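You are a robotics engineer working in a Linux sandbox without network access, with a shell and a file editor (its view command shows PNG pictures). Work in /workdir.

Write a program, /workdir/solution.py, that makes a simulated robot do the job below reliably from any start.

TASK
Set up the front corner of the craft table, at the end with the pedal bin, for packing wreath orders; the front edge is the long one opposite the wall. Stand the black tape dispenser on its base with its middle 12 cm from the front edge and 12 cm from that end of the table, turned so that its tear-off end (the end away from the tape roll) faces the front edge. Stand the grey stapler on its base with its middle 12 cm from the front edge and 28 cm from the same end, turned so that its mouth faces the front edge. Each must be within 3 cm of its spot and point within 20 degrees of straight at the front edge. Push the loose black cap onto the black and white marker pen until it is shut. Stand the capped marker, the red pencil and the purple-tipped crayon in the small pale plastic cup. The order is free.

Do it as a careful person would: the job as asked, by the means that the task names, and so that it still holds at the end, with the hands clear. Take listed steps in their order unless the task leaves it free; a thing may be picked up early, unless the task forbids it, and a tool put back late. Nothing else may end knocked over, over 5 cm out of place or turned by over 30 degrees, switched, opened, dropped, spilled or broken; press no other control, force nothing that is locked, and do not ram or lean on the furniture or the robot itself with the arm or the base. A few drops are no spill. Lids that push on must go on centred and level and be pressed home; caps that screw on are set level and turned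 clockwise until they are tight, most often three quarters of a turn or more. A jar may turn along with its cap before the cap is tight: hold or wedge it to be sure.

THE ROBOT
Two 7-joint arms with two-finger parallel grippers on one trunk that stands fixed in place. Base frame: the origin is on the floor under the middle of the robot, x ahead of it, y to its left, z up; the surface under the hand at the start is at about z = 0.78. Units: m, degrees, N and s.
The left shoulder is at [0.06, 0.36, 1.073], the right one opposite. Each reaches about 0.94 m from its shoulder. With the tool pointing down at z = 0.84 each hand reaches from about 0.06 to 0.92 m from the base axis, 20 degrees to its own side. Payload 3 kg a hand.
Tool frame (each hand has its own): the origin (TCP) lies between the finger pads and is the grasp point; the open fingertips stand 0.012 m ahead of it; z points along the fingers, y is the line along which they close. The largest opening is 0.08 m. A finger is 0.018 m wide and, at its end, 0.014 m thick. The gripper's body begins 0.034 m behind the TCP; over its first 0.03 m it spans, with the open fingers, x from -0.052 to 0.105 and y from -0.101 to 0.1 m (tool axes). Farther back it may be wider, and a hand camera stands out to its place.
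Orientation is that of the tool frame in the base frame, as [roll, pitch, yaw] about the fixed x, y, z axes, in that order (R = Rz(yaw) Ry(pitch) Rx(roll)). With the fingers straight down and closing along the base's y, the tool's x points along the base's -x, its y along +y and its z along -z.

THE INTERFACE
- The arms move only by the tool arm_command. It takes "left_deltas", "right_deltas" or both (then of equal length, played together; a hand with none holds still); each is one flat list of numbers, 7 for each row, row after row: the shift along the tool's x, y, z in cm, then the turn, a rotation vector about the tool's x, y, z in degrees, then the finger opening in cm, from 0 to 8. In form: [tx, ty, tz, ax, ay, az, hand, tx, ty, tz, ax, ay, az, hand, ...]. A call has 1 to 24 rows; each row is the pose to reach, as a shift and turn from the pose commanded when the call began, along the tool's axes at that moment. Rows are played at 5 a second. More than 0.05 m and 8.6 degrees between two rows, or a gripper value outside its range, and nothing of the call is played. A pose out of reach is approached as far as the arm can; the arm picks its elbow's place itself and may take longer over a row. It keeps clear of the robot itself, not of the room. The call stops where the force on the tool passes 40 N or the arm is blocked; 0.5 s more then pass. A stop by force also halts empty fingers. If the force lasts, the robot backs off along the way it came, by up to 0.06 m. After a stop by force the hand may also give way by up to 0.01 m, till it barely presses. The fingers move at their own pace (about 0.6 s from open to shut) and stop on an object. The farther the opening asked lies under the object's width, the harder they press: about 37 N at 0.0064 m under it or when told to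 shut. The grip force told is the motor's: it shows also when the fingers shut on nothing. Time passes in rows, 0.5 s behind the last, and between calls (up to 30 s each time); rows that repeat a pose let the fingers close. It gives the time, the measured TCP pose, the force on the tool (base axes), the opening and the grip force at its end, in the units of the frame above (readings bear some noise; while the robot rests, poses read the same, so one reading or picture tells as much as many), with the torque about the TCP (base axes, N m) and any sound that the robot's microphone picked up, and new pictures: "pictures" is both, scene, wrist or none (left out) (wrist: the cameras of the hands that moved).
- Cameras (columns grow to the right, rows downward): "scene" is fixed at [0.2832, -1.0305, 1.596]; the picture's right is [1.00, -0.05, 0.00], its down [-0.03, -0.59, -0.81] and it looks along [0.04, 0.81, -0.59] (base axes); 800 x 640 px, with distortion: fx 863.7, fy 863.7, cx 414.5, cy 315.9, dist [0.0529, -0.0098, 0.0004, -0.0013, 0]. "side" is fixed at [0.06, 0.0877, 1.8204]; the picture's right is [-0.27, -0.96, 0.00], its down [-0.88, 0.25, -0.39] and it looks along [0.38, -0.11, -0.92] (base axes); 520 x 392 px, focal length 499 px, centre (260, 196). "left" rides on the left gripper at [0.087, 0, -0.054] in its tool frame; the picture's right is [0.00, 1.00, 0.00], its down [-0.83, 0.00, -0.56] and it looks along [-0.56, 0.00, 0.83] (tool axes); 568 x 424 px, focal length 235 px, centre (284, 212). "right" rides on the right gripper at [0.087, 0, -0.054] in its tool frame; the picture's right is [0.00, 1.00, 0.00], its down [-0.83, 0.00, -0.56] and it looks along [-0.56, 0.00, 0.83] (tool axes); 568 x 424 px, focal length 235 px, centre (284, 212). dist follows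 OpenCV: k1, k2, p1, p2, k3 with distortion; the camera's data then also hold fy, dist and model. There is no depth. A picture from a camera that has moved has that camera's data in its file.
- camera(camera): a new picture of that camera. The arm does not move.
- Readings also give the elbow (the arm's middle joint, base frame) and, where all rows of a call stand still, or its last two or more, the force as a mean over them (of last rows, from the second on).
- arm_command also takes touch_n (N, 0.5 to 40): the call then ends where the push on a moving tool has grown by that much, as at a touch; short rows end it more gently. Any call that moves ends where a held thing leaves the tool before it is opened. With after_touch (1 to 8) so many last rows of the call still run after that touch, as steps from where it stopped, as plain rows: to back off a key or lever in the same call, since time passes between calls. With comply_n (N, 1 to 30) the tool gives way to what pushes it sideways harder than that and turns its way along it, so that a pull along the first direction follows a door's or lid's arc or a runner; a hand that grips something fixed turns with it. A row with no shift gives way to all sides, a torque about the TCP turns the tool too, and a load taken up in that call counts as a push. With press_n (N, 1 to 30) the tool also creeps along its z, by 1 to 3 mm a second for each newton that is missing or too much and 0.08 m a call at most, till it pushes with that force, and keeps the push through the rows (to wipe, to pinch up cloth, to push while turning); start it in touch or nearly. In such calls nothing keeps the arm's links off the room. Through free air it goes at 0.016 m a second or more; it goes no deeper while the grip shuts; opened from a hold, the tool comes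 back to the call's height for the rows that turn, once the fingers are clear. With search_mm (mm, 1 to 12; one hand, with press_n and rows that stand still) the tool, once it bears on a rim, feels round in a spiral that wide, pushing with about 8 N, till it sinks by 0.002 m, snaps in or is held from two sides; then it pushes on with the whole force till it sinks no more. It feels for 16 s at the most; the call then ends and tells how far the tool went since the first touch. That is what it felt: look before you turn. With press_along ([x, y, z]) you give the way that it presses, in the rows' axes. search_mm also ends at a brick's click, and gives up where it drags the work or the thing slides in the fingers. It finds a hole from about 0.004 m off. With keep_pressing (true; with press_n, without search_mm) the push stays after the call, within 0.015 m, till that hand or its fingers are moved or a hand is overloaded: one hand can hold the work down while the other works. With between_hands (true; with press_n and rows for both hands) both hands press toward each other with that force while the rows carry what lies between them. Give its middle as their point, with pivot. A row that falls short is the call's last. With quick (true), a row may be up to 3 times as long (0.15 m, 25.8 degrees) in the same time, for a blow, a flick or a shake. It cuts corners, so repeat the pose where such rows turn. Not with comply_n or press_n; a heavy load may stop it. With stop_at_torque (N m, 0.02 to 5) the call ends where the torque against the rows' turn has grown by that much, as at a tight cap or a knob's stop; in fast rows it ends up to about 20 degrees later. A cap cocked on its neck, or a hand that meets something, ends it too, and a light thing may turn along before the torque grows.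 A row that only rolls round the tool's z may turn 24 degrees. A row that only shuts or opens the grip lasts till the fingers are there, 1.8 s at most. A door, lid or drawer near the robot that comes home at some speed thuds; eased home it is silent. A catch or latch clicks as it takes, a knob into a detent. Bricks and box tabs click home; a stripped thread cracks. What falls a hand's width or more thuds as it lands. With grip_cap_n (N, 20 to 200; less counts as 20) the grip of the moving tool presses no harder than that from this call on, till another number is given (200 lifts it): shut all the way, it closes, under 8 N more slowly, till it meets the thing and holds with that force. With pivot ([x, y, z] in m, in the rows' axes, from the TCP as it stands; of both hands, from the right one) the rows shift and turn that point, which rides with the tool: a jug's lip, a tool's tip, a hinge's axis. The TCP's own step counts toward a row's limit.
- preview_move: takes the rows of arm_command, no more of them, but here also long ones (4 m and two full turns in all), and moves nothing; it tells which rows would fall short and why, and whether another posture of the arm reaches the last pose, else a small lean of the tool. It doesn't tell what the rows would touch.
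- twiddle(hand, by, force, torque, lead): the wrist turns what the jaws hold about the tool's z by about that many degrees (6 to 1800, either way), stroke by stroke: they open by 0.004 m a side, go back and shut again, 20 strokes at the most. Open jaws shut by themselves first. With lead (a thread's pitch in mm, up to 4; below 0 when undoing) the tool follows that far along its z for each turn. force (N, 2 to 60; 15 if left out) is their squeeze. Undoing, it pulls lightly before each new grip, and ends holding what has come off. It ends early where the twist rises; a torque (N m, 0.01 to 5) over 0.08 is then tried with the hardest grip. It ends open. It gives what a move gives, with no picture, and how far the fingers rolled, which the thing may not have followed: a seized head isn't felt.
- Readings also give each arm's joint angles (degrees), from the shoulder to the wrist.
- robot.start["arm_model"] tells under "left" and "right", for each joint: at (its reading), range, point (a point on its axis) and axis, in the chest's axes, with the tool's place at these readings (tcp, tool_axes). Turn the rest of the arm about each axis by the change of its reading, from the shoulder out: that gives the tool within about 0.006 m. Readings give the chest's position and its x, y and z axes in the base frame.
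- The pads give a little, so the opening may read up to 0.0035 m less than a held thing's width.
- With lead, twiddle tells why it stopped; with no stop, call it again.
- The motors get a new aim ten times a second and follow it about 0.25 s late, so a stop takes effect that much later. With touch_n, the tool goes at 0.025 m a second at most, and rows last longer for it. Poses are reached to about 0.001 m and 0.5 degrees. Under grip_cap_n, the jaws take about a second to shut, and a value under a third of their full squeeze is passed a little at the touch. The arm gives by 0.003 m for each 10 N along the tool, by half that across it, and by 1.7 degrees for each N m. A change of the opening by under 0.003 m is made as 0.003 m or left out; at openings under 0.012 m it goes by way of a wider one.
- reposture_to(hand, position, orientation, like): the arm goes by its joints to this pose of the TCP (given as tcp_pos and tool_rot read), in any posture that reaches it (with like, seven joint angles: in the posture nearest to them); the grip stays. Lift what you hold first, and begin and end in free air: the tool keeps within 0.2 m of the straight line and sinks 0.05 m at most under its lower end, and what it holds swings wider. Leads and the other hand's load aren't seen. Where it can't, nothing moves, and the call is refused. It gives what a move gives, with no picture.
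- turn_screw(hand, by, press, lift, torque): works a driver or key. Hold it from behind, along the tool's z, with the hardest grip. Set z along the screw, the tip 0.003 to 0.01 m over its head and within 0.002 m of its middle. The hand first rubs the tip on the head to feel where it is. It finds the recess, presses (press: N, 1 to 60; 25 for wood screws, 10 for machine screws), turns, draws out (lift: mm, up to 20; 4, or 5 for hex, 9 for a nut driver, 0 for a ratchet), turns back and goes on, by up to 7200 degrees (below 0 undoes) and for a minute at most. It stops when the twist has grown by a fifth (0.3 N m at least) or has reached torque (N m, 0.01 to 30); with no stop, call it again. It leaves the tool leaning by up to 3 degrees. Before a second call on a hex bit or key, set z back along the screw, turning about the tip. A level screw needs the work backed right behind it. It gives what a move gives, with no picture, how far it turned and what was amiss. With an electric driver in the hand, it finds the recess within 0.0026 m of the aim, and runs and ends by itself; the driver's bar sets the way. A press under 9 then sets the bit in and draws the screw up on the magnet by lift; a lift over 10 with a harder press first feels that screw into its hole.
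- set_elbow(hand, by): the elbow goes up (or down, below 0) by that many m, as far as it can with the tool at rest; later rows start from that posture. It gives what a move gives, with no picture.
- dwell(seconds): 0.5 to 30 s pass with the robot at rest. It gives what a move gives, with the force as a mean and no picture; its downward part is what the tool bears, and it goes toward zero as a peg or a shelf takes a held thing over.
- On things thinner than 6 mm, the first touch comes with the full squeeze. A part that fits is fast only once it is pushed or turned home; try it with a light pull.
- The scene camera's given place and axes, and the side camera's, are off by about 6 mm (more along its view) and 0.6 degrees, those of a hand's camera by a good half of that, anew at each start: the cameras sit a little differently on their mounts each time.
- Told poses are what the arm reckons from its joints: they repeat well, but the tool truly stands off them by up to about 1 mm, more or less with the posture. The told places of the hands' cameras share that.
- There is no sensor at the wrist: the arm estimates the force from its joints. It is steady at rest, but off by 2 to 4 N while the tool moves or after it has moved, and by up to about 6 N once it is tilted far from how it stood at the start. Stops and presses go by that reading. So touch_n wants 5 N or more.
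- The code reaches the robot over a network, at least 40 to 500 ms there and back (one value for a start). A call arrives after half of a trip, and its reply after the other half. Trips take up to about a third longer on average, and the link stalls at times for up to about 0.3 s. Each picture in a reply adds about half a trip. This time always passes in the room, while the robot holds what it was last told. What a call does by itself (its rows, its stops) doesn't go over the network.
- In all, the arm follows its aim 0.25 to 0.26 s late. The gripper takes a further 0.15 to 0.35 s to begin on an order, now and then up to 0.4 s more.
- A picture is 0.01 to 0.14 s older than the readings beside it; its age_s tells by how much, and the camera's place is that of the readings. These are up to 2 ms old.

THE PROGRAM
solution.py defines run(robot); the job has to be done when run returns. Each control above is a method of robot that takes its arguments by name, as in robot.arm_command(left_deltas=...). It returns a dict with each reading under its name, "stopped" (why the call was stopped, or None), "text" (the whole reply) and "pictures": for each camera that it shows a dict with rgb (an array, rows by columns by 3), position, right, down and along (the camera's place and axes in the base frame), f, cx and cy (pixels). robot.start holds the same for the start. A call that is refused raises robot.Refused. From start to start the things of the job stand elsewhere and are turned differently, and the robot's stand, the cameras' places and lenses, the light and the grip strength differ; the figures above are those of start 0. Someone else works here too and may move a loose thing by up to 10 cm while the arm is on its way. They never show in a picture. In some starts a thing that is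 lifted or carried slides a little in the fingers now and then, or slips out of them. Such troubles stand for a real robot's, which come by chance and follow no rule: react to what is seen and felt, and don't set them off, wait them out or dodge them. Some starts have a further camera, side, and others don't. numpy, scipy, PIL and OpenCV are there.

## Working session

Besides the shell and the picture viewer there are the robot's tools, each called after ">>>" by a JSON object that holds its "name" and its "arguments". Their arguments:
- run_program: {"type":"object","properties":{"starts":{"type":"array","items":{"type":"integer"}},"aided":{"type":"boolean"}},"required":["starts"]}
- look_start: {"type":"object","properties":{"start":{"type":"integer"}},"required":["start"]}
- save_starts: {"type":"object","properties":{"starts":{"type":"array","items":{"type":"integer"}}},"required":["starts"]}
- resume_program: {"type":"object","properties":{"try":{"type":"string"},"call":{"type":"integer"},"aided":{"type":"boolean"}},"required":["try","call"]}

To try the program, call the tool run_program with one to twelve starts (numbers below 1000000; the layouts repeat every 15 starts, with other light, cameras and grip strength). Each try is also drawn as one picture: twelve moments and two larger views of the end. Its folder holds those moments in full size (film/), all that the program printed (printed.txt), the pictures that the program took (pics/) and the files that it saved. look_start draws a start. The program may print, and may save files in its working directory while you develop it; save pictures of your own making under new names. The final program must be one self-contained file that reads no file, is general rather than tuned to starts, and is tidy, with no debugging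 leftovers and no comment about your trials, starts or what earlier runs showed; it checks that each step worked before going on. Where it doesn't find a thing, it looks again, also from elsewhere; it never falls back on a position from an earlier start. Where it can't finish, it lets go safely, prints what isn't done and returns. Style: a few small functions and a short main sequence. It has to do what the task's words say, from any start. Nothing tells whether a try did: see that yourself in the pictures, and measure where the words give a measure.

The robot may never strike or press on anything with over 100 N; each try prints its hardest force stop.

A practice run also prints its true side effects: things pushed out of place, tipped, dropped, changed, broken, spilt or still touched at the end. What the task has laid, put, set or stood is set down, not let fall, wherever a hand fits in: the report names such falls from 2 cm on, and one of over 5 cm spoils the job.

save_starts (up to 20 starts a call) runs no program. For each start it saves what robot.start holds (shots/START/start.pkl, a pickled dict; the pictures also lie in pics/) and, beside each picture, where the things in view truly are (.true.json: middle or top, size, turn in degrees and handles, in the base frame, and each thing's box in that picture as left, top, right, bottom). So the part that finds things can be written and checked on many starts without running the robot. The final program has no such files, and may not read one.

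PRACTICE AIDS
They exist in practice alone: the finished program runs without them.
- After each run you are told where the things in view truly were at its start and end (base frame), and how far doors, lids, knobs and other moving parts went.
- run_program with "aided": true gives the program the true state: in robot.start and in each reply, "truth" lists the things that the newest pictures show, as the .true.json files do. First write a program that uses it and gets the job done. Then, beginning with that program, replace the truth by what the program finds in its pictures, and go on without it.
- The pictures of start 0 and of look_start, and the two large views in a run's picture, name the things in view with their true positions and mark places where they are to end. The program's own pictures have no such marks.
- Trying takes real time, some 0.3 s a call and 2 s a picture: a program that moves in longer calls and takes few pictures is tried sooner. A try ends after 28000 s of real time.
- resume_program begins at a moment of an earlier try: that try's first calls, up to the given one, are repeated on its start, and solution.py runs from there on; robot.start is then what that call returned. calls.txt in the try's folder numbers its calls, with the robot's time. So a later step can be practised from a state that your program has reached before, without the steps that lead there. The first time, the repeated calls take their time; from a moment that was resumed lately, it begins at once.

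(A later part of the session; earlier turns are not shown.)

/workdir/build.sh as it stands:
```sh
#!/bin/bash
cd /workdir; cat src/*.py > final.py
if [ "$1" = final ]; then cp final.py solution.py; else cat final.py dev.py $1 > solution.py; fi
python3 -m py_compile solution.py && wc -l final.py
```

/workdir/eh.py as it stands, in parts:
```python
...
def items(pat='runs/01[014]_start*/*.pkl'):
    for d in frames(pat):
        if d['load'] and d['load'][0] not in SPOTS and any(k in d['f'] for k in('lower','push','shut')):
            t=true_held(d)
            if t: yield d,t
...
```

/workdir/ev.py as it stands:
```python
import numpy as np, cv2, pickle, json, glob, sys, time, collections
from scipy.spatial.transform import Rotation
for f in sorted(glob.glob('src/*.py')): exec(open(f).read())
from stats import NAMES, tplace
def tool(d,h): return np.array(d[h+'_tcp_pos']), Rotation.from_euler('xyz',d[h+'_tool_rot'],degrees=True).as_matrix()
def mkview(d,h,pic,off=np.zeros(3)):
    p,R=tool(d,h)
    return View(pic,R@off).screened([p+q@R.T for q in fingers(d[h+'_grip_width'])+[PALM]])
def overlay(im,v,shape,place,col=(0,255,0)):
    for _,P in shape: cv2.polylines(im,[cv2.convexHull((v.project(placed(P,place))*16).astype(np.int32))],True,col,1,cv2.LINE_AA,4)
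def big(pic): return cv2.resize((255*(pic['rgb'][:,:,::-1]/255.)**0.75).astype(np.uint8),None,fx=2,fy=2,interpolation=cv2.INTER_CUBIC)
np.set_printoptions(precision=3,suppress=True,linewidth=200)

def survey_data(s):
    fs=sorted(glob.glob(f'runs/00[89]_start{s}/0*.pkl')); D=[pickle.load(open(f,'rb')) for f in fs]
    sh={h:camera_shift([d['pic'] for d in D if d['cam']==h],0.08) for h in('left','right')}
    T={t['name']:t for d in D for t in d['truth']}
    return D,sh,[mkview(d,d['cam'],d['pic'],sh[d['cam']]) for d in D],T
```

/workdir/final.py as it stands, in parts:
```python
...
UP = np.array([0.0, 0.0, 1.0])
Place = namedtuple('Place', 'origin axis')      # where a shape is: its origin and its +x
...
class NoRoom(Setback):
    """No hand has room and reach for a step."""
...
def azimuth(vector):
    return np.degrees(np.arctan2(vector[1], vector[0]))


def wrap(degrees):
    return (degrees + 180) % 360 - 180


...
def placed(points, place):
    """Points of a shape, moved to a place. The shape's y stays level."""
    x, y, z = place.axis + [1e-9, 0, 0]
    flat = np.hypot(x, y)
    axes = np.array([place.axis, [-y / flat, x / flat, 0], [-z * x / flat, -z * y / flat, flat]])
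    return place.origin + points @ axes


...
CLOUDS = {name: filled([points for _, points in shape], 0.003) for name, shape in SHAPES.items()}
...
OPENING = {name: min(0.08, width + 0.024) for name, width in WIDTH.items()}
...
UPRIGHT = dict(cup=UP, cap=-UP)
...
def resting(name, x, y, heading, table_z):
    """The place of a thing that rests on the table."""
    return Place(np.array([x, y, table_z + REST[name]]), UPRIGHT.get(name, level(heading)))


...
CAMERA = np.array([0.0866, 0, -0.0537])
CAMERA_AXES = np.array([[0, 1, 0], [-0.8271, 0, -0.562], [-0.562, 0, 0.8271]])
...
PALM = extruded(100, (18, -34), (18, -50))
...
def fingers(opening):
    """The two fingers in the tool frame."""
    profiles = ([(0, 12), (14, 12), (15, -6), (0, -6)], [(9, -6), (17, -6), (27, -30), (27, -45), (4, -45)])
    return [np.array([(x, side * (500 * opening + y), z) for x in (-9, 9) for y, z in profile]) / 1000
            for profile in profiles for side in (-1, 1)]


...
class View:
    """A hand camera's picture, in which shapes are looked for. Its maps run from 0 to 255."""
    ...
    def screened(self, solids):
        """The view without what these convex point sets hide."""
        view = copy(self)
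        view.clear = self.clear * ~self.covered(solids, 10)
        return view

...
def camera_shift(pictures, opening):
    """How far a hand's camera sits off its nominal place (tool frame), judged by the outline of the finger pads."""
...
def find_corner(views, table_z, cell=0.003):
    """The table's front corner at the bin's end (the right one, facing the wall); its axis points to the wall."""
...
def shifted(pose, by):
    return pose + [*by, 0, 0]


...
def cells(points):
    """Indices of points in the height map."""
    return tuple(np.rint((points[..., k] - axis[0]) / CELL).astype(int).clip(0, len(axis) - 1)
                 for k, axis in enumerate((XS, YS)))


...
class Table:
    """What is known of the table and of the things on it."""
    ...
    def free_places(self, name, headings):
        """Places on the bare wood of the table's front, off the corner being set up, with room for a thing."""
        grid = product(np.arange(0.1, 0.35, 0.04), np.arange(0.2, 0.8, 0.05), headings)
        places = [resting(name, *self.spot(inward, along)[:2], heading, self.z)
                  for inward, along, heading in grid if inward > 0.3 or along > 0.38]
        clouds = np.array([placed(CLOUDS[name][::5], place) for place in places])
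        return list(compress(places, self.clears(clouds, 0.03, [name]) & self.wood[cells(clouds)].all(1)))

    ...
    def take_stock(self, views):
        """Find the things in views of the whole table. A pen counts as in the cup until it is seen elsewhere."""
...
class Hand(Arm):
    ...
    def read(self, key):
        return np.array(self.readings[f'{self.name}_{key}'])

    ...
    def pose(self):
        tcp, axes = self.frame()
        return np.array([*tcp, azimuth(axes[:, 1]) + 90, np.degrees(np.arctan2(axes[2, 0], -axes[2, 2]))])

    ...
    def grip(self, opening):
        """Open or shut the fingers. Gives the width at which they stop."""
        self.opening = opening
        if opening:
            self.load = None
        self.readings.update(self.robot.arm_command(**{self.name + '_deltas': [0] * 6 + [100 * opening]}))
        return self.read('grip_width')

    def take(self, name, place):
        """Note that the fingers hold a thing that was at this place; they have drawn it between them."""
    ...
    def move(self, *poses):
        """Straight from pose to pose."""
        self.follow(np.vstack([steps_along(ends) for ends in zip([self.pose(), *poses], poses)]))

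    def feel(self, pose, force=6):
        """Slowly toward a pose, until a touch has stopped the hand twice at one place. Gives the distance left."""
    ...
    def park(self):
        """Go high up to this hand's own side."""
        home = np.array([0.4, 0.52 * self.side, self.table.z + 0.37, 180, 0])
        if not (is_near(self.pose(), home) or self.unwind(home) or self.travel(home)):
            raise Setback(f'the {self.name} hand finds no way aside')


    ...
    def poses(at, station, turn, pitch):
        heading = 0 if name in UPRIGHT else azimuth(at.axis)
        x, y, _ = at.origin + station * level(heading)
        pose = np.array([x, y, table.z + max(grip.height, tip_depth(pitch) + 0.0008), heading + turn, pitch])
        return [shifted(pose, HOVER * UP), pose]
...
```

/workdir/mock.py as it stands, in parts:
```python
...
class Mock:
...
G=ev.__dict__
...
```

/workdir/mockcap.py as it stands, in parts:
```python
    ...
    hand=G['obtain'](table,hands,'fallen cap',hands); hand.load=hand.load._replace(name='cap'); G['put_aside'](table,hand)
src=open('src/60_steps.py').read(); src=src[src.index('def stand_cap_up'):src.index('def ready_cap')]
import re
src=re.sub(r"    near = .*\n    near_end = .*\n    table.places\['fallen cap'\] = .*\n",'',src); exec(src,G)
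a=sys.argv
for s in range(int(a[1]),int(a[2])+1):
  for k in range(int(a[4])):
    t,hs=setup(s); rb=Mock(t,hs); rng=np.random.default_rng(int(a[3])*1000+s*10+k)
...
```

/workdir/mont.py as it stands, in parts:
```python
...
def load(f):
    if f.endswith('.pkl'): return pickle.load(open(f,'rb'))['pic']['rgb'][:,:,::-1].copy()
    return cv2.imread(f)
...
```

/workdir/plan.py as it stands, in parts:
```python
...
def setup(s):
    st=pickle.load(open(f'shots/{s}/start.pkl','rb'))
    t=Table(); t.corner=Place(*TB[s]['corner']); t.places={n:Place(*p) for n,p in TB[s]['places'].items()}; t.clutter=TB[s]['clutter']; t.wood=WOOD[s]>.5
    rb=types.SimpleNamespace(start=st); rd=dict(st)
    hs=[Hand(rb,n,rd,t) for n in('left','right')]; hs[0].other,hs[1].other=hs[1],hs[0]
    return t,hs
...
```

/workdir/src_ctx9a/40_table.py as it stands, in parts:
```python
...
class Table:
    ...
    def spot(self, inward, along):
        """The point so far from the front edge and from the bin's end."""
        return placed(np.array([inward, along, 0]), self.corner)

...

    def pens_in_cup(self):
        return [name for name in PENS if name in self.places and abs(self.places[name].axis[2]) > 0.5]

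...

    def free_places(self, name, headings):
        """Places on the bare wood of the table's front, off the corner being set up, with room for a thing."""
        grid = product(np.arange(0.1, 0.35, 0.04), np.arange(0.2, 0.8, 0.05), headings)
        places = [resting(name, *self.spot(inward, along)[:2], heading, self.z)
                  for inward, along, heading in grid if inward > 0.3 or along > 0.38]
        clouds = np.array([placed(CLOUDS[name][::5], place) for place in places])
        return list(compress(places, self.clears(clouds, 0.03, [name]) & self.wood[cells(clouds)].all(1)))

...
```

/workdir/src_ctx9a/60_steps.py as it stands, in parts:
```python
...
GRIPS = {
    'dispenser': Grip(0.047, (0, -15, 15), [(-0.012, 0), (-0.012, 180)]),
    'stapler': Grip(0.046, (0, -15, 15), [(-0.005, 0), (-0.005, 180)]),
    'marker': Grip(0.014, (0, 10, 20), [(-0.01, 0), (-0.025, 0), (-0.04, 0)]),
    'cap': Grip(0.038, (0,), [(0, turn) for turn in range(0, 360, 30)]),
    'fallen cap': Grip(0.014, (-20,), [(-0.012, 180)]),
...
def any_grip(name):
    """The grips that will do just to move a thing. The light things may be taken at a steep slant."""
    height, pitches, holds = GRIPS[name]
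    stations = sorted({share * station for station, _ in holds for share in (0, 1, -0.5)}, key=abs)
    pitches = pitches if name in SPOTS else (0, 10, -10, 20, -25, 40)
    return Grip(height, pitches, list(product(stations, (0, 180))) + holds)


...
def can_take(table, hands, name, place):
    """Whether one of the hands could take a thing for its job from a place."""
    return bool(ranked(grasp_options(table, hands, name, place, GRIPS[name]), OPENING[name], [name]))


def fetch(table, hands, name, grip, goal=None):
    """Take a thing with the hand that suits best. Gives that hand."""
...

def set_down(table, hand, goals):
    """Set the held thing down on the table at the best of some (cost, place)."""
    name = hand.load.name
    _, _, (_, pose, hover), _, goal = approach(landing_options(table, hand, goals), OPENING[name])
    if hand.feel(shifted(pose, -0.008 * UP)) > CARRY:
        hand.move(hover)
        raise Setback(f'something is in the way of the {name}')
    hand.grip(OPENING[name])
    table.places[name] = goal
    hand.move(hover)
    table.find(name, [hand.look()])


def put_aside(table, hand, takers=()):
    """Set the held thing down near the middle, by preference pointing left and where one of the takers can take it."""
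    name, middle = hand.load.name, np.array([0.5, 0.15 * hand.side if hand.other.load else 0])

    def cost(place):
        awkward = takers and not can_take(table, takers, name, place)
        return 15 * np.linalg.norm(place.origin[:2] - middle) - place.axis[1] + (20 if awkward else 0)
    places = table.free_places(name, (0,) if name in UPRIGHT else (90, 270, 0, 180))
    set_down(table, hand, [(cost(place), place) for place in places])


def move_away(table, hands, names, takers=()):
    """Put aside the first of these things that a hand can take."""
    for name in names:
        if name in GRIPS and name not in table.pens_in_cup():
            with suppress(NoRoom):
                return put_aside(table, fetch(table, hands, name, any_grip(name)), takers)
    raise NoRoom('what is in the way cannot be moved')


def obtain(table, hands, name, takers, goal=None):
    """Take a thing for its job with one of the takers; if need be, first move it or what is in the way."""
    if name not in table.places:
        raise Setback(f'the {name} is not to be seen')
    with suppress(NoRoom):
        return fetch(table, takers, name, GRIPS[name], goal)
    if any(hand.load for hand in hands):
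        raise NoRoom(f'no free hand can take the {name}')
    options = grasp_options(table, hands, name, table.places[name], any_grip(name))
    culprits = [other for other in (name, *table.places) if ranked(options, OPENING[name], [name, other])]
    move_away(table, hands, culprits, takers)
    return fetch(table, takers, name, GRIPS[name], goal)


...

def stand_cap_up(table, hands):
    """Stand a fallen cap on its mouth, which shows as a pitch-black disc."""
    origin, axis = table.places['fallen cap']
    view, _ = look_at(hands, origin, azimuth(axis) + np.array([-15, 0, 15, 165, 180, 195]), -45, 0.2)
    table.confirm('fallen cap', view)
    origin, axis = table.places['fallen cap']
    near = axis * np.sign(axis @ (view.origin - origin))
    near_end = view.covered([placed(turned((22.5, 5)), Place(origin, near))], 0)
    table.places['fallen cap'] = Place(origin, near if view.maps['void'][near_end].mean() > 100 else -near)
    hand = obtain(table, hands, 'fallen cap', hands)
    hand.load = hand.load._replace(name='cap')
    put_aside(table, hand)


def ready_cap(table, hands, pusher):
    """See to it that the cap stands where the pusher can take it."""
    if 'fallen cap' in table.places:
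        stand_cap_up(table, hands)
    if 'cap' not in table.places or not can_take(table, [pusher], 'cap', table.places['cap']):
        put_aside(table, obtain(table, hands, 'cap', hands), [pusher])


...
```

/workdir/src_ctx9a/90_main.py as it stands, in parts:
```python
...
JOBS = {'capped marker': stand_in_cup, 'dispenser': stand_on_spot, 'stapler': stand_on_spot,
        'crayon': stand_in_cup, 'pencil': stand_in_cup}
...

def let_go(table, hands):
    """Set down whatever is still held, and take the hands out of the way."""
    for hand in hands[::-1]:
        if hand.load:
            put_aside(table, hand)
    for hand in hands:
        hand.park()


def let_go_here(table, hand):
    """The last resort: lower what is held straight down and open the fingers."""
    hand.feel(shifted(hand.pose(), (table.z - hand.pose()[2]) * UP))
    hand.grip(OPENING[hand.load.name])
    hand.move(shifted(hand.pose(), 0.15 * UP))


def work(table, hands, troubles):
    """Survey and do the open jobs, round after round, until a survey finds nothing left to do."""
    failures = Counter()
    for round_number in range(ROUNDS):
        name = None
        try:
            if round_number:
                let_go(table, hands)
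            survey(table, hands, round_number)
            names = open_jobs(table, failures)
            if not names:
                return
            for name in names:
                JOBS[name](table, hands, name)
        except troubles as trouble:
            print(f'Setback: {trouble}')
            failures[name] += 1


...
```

```bash
cd /workdir; export OMP_NUM_THREADS=1; cat > t11.py <<'E'
from ev import *
d='runs/050_start147/pics/'
def pic(n):
    j={k:np.array(v) if isinstance(v,list) else v for k,v in json.load(open(d+n+'.json')).items()}; j['rgb']=cv2.imread(d+n+'.png')[:,:,::-1].copy(); return j
def frame(p):
    A=np.array([p['right'],p['down'],p['along']]); R=A.T@np.linalg.inv(CAMERA_AXES.T); return p['position']-R@CAMERA,R
def views(names):
    P=[pic(n) for n in names]; return P
sh={h:camera_shift([pic(n) for n in ns],.08) for h,ns in dict(left=['006_left','009_left','013_left'],right=['019_right','022_right','026_right']).items()}
def view(n,o=.08):
    p=pic(n); tcp,R=frame(p); return View(p,R@sh[n.split('_')[1]]).screened([tcp+q@R.T for q in fingers(o)+[PALM]])
t=Table(); V=[view(n) for n in '006_left 009_left 013_left 019_right 022_right 026_right'.split()]
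t.corner=find_corner(V,.78)
V=[view(n) for n in '095_left 098_left 101_left 107_right 110_right 114_right'.split()]
t.take_stock(V); print(sh,t.corner,{n:(p.origin,round(azimuth(p.axis))) for n,p in t.places.items()})
p=pic('120_right'); tcp,R=frame(p); print(tcp,azimuth(R[:,1])+90,np.degrees(np.arctan2(R[2,0],-R[2,2])))
pickle.dump(dict(corner=tuple(t.corner),places={n:tuple(p) for n,p in t.places.items()},clutter=t.clutter,wood=t.wood),open('t147.pkl','wb'))
im=np.zeros((*t.wood.shape,3),np.uint8); im[t.wood]=(150,200,240); im[t.clutter>0]=(200,80,80)
for n,p in t.places.items(): im[cells(placed(CLOUDS[n],p))]=(0,0,0)
F=t.free_places('fallen cap',[90,270,0,180]); print(len(F))
for p in F:
    i,j=cells(p.origin); cv2.circle(im,(int(j),int(i)),3,(0,0,255),-1)
cv2.imwrite('v/a.png',im[150:600,150:800][::-1,::-1])
E
python3 t11.py
```

```text
{'left': array([-0.001, -0.004,  0.004]), 'right': array([-0.002,  0.001, -0.003])} Place(origin=array([ 0.45 , -0.426,  0.78 ]), axis=array([1., 0., 0.])) {'dispenser': (array([0.628, 0.002, 0.78 ]), 61), 'stapler': (array([0.47 , 0.327, 0.78 ]), -92), 'cup': (array([0.74 , 0.018, 0.78 ]), 0), 'marker': (array([0.55 , 0.171, 0.789]), 90), 'pencil': (array([0.464, 0.083, 0.784]), 92), 'crayon': (array([0.636, 0.186, 0.784]), -40), 'fallen cap': (array([ 0.71 , -0.308,  0.789]), 143)}
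[ 0.712 -0.312  0.873] 141.5817898590363 0.13190695210866774
56
```

View /workdir/v/a.png

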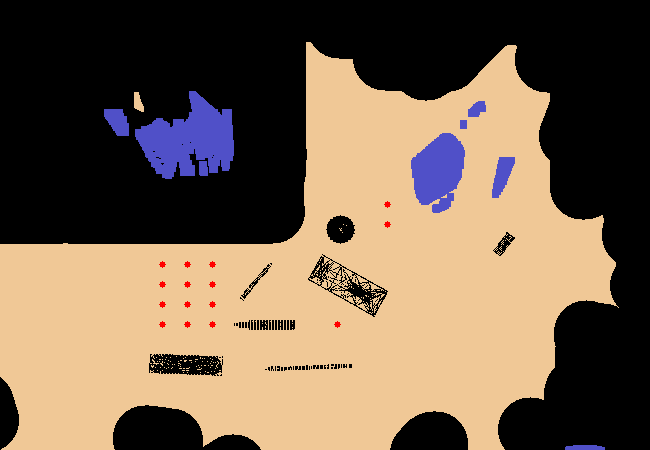

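```bash
cd /workdir; export OMP_NUM_THREADS=1; cat > t12.py <<'E'
from mock import *
import re
src=open('src/60_steps.py').read(); src=src[src.index('def stand_cap_up'):src.index('def ready_cap')]
exec(re.sub(r"    near = .*\n    near_end = .*\n    table.places\['fallen cap'\] = .*\n",'',src),G)
_f=G['fetch']
def f(t,hs,n,*a):
    h=_f(t,hs,n,*a) if not all(x.load for x in hs) else 1/0
    print('  fetched',n,h.name,h.pose().round(2)); return h
G['fetch']=f
_s=G['set_down']
def sd(t,h,g):
    n=h.load.name
    try: _s(t,h,g); print('  set down',n,t.places[n].origin.round(2),round(azimuth(t.places[n].axis)))
    except NoRoom: print('  NO PLACE for',n); raise
G['set_down']=sd
t,hs=setup(12); D=pickle.load(open('t147.pkl','rb')); t.corner=Place(*D['corner']); t.places={n:Place(*p) for n,p in D['places'].items()}; t.clutter,t.wood=D['clutter'],D['wood']
rb=Mock(t,hs)
for h in hs: h.robot=rb
for n in JOBS:
    try: G['JOBS'][n](t,hs,n); print(n,'done')
    except Setback as e: print(n,e); break
E
echo BEFORE; python3 t12.py 2>&1 | head -8; python3 - <<'E'
p='src/40_table.py'; s=open(p).read()
old=s[s.index("    def free_places"):s.index("        clouds = np.array([placed(CLOUDS[name][::5]")]
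new='''    def free_places(self, name, headings):
        """Places on the bare wood of the table's front part with room for a thing."""
        grid = product(np.arange(0.1, 0.35, 0.04), np.arange(0.2, 0.8, 0.05), headings)
        places = [resting(name, *self.spot(inward, along)[:2], heading, self.z) for inward, along, heading in grid]
'''
s=s.replace(old,new)
s=s.replace('''    def pens_in_cup(self):''','''    def is_reserved(self, place):
        """Whether a place lies in the corner that is being set up."""
        return (abs(place.origin - self.spot(0.12, 0.2))[:2] < 0.17).all()

    def pens_in_cup(self):''',1)
open(p,'w').write(s)
p='src/60_steps.py'; s=open(p).read()
old=s[s.index("def put_aside"):s.index("def obtain")]
new='''def put_aside(table, hand, takers=()):
    """Set the held thing down near the middle, by preference pointing left and where one of the takers can take it."""
    name, middle = hand.load.name, np.array([0.5, 0.15 * hand.side if hand.other.load else 0])

    def cost(place):
        awkward = bool(takers) and not can_take(table, takers, name, place)
        off_middle = np.linalg.norm(place.origin[:2] - middle)
        return 20 * awkward + 10 * table.is_reserved(place) + 15 * off_middle - place.axis[1]
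    places = table.free_places(name, (0,) if name in UPRIGHT else (90, 270, 0, 180))
    set_down(table, hand, [(cost(place), place) for place in places])


def move_away(table, hands, names, takers=()):
    """Put aside the first of these things that a hand can take."""
    for name in names:
        if name in GRIPS and name not in table.pens_in_cup():
            try:
                hand = fetch(table, hands, name, any_grip(name))
            except NoRoom:
                continue
            return put_aside(table, hand, takers)
    raise NoRoom('what is in the way cannot be moved')


'''
open(p,'w').write(s.replace(old,new))
p='src/90_main.py'; s=open(p).read()
old=s[s.index("def let_go(table"):s.index("def work(")]
new='''def let_go_here(table, hand):
    """The last resort: lower what is held straight down and open the fingers."""
    hand.feel(shifted(hand.pose(), (table.z - hand.pose()[2]) * UP))
    hand.grip(OPENING[hand.load.name])
    hand.move(shifted(hand.pose(), 0.15 * UP))


def let_go(table, hands):
    """Set down whatever is still held, and take the hands out of the way."""
    for hand in hands[::-1]:
        if hand.load:
            try:
                put_aside(table, hand)
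            except NoRoom:
                let_go_here(table, hand)
    for hand in hands:
        hand.park()


'''
open(p,'w').write(s.replace(old,new))
E
echo AFTER; python3 t12.py
```

```text
BEFORE
  fetched fallen cap right [  0.72  -0.32   0.8  -37.14 -20.  ]
  set down cap [0.55 0.02 0.8 ] -180
  fetched marker left [ 0.55  0.16  0.79 90.    0.  ]
  fetched cap right [  0.55   0.02   0.82 180.     0.  ]
capped marker done
  fetched dispenser right [  0.62  -0.01   0.83 240.72 -15.  ]
  set down dispenser [ 0.57 -0.31  0.78] -180
dispenser done
AFTER
  fetched fallen cap right [  0.72  -0.32   0.8  -37.14 -20.  ]
  set down cap [0.55 0.02 0.8 ] -180
  fetched marker left [ 0.55  0.16  0.79 90.    0.  ]
  fetched cap right [  0.55   0.02   0.82 180.     0.  ]
capped marker done
  fetched dispenser right [  0.62  -0.01   0.83 240.72 -15.  ]
  set down dispenser [ 0.57 -0.31  0.78] -180
dispenser done
  fetched stapler left [ 0.47  0.33  0.83 87.85  0.  ]
  set down stapler [ 0.57 -0.15  0.78] -180
stapler done
  fetched crayon left [  0.61   0.21   0.79 140.   -10.  ]
crayon done
  fetched pencil left [  0.46   0.13   0.79  92.14 -10.  ]
pencil done
```

```bash
cd /workdir; export OMP_NUM_THREADS=1; python3 - <<'E'
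s=open('t12.py').read()
s=s.replace("rb=Mock(t,hs)","""class M2(Mock):
    def preview_move(s,**k):
        (key,rows),=k.items(); h=s.hs[key.split('_')[0]]; P=s.poses(h,rows)[0][-1]
        if P[0]>.7 and P[1]<-.28 and abs(wrap(P[3]+37))<10 and P[2]<.82: return dict(text='no')
        return Mock.preview_move(s,**k)
rb=M2(t,hs)""")
open('t12.py','w').write(s)
E
echo AFTER; python3 t12.py; mv src src_new; cp -r src_ctx9a src; echo BEFORE; python3 t12.py 2>&1 | head -8; rm -r src; mv src_new src
```

```text
AFTER
  fetched fallen cap right [  0.71  -0.31   0.79 142.86   0.  ]
  set down fallen cap [ 0.55 -0.18  0.79] 180
  fetched fallen cap right [  0.56  -0.18   0.8   -0.   -20.  ]
  set down cap [0.55 0.02 0.8 ] -180
  fetched marker left [ 0.55  0.16  0.79 90.    0.  ]
  fetched cap right [  0.55   0.02   0.82 180.     0.  ]
capped marker done
  fetched dispenser right [  0.62  -0.01   0.83 240.72 -15.  ]
  set down dispenser [ 0.57 -0.31  0.78] -180
dispenser done
  fetched stapler left [ 0.47  0.33  0.83 87.85  0.  ]
  set down stapler [ 0.57 -0.15  0.78] -180
stapler done
  fetched crayon left [  0.61   0.21   0.79 140.   -10.  ]
crayon done
  fetched pencil left [  0.46   0.13   0.79  92.14 -10.  ]
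pencil done
BEFORE
  fetched fallen cap right [  0.71  -0.31   0.79 142.86   0.  ]
  NO PLACE for fallen cap
capped marker the fingers missed the dispenser
```

```bash
cd /workdir; export OMP_NUM_THREADS=1; (python3 mock.py 0 14 1 0.1 > m1.txt 2>&1 & python3 mock.py 0 14 0 0 > m2.txt 2>&1; wait); grep -c OK m1.txt m2.txt; grep -h "\['" m1.txt m2.txt | cut -c1-220; (python3 mockcap.py 0 7 2 3 > m1.txt 2>&1 & python3 mockcap.py 8 14 2 3 > m2.txt 2>&1; wait); cat m1.txt m2.txt | grep -c OK; grep -h -E "FAIL|STUCK|put_aside|Error" m1.txt m2.txt | cut -c1-200; ./build.sh; awk 'length>120{print FILENAME": "FNR}' final.py
```

```text
m1.txt:15
m2.txt:15
8 dispenser marker  OK mark 0.05 cap 0.16 capp 0.09 disp 0.07 stap 0.03 cray 0.09 penc 0.1 ['dispenser'] []
12 stapler dispenser  OK disp 0.08 mark 0.06 cap 0.16 capp 0.09 stap 0.03 cray 0.09 penc 0.09 ['dispenser', 'marker'] ['capped marker: no hand has room and reach for it @shut_marker/obtain']
12  OK mark 0.09 cap 0.16 capp 0.09 disp 0.03 stap 0.03 cray 0.09 penc 0.09 ['marker'] []
43
0 [ 0.59 -0.1 ] -167 FAIL  ['stand_cap_up/obtain/move_away'] 2
3 [ 0.65 -0.21] 87 FAIL  ['stand_cap_up/obtain/move_away'] 3
1463 final.py
```

>>> {"name": "resume_program", "arguments": {"try": "050_start147", "call": 70, "aided": true}}

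```text
start 147: the program ran to its end; ended at 725 s after 263 calls; force stops 0; side effects: none; picture: runs/051_start147/film.png
truly, at the start (base frame, m): marker pen middle [0.691, -0.11, 0.789], turned 0.0 degrees; glue stick cup middle [0.741, 0.017, 0.81], turned 101.0 degrees; pencil middle [0.468, 0.077, 0.784], turned 92.0 degrees; crayon middle [0.637, 0.186, 0.784], turned -40.0 degrees; tape dispenser middle [0.63, 0.0, 0.816], turned -120.0 degrees; craft table right corner top [0.58, -0.21, 0.78], turned -90.0 degrees; stapler middle [0.467, 0.327, 0.796], turned -90.0 degrees; stapler arm middle [0.467, 0.325, 0.821], turned to -0.0 degrees (shut 0.0, open 9.0); marker pen cap middle [0.69, -0.31, 0.802], turned -90.0 degrees; small bowl middle [0.86, -0.18, 0.801], turned -90.0 degrees
truly, at the end (base frame, m): marker pen middle [0.734, 0.001, 0.84], turned -1.0 degrees; glue stick cup middle [0.738, 0.015, 0.81], turned 102.0 degrees; pencil middle [0.722, 0.014, 0.87], turned 92.0 degrees; crayon middle [0.734, 0.031, 0.826], turned -141.0 degrees; tape dispenser middle [0.57, -0.306, 0.816], turned 0.0 degrees; craft table right corner top [0.58, -0.21, 0.78], turned -90.0 degrees; stapler middle [0.571, -0.145, 0.796], turned 0.0 degrees
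truly, parts that move: stapler arm turns from 0 (shut) to 9 (open) degrees: -0 at the start, -0 to 0.2 on the way, -0 at the end
Done: the capped marker is in its place.
Done: the dispenser is in its place.
Done: the stapler is in its place.
Done: the crayon is in its place.
Done: the pencil is in its place.
cpu 94 calls 263 MB 421
```

```bash
cd /workdir; grep -E "> (fetch|put_aside|stand_cap|set_down|feel_table)|SETBACK|PREVIEW|stock|truth cap|feel " runs/051_start147/log.txt | head -40 | cut -c1-170; ./build.sh final; awk 'length>120{print FILENAME": "FNR}' solution.py; grep -c "dev logging" solution.py; cp -r src src_ctx9b; cp solution.py solution_v3.py; diff solution_v2.py solution_v3.py
```

```text
[16]        truth cap [0.689, -0.301, 0.802] -96.0 0 pic 4
[22]    stock 0.78 [ 0.45  -0.426  0.78 ] {'dispenser': [0.63, 0.001], 'stapler': [0.467, 0.329], 'cup': [0.738, 0.021], 'marker': [0.55, 0.171], 'pencil': [0.468, 0.079]
[22]    > feel_table
[27]      feel right left mm 44.3 F [-0.9  1.4 -0.9]
[33]      feel right left mm 44.3 F [-0.7  2.6 -1.1]
[34]    stock 0.7799 [ 0.45  -0.426  0.78 ] {'dispenser': [0.627, 0.003], 'stapler': [0.467, 0.329], 'cup': [0.74, 0.018], 'marker': [0.55, 0.171], 'pencil': [0.464, 0.08
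[34]      > fetch marker
[44]        feel left left mm 0.8 F [0.1 1.6 0.4]
[48]      > fetch cap
[56]        feel right left mm 0.5 F [-0.4  0.4  1.3]
[61]          truth cap [0.601, -0.044, 0.965] -29.0 45 pic 9
[63]          truth cap [0.6, -0.047, 0.964] -27.0 47 pic 10
[69]        feel right left mm 10.4 F [0.7 0.6 0. ]
[72]          truth cap [0.599, -0.045, 0.966] -22.0 59 pic 11
[74]          truth cap [0.601, -0.051, 0.965] -27.0 51 pic 12
[80]        feel right left mm 5.6 F [ 2.7 -0.6 -0.6]
[85]          truth cap [0.601, -0.054, 0.965] -26.0 52 pic 14
[90]        feel right left mm 3.0 F [ 2.1 -3.9  1.7]
[94]        truth cap [0.603, 0.017, 0.9] -26.0 51 pic 15
[100]        truth cap [0.66, -0.086, 0.98] 141.0 3 pic 16
[106]      feel right left mm 11.7 F [2.2 0.7 1.1]
[107]        truth cap [0.74, -0.003, 0.895] 142.0 15 pic 18
[112]        truth cap [0.74, -0.023, 0.887] 141.0 28 pic 19
[122]    > fetch dispenser
[130]      feel right left mm 0.8 F [1.7 1.2 0.3]
[131]    > set_down right
[135]      feel right left mm 8.4 F [ 0.2 -0.8 -6.9]
[150]    > fetch stapler
[158]      feel left left mm 0.8 F [-0.2  1.5  0.7]
[159]    > set_down left
[163]      feel left left mm 8.2 F [-0.4  1.7 -0.5]
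[171]    > fetch crayon
[177]      feel left left mm 0.9 F [-0.6  1.   1.4]
[186]      feel left left mm 10.9 F [1.2 1.8 2.9]
[187]        truth cap [0.733, -0.024, 0.887] 137.0 29 pic 31
[199]    > fetch pencil
[207]      feel left left mm 0.6 F [-1.1  2.7 -0.5]
[216]      feel left left mm 11.5 F [1.5 1.7 2.8]
[217]        truth cap [0.727, -0.023, 0.886] 132.0 29 pic 36
[251]    stock 0.7799 [ 0.45  -0.426  0.78 ] {'cup': [0.737, 0.016], 'capped marker': [0.735, 0.001], 'dispenser': [0.57, -0.303], 'stapler': [0.569, -0.144], 'crayon': [
1463 final.py
0
621a622,625
>     def is_reserved(self, place):
>         """Whether a place lies in the corner that is being set up."""
>         return (abs(place.origin - self.spot(0.12, 0.2))[:2] < 0.17).all()
> 
654c658
<         """Places on the bare wood of the table's front, off the corner being set up, with room for a thing."""
---
>         """Places on the bare wood of the table's front part with room for a thing."""
656,657c660
<         places = [resting(name, *self.spot(inward, along)[:2], heading, self.z)
<                   for inward, along, heading in grid if inward > 0.3 or along > 0.38]
---
>         places = [resting(name, *self.spot(inward, along)[:2], heading, self.z) for inward, along, heading in grid]
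1174,1175c1177,1179
<         awkward = takers and not can_take(table, takers, name, place)
<         return 15 * np.linalg.norm(place.origin[:2] - middle) - place.axis[1] + (20 if awkward else 0)
---
>         awkward = bool(takers) and not can_take(table, takers, name, place)
>         off_middle = np.linalg.norm(place.origin[:2] - middle)
>         return 20 * awkward + 10 * table.is_reserved(place) + 15 * off_middle - place.axis[1]
1184,1185c1188,1192
<             with suppress(NoRoom):
<                 return put_aside(table, fetch(table, hands, name, any_grip(name)), takers)
---
>             try:
>                 hand = fetch(table, hands, name, any_grip(name))
>             except NoRoom:
>                 continue
>             return put_aside(table, hand, takers)
1391a1399,1405
> def let_go_here(table, hand):
>     """The last resort: lower what is held straight down and open the fingers."""
>     hand.feel(shifted(hand.pose(), (table.z - hand.pose()[2]) * UP))
>     hand.grip(OPENING[hand.load.name])
>     hand.move(shifted(hand.pose(), 0.15 * UP))
> 
> 
1396c1410,1413
<             put_aside(table, hand)
---
>             try:
>                 put_aside(table, hand)
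>             except NoRoom:
>                 let_go_here(table, hand)
1399,1405d1415
< 
< 
< def let_go_here(table, hand):
<     """The last resort: lower what is held straight down and open the fingers."""
<     hand.feel(shifted(hand.pose(), (table.z - hand.pose()[2]) * UP))
<     hand.grip(OPENING[hand.load.name])
<     hand.move(shifted(hand.pose(), 0.15 * UP))
```

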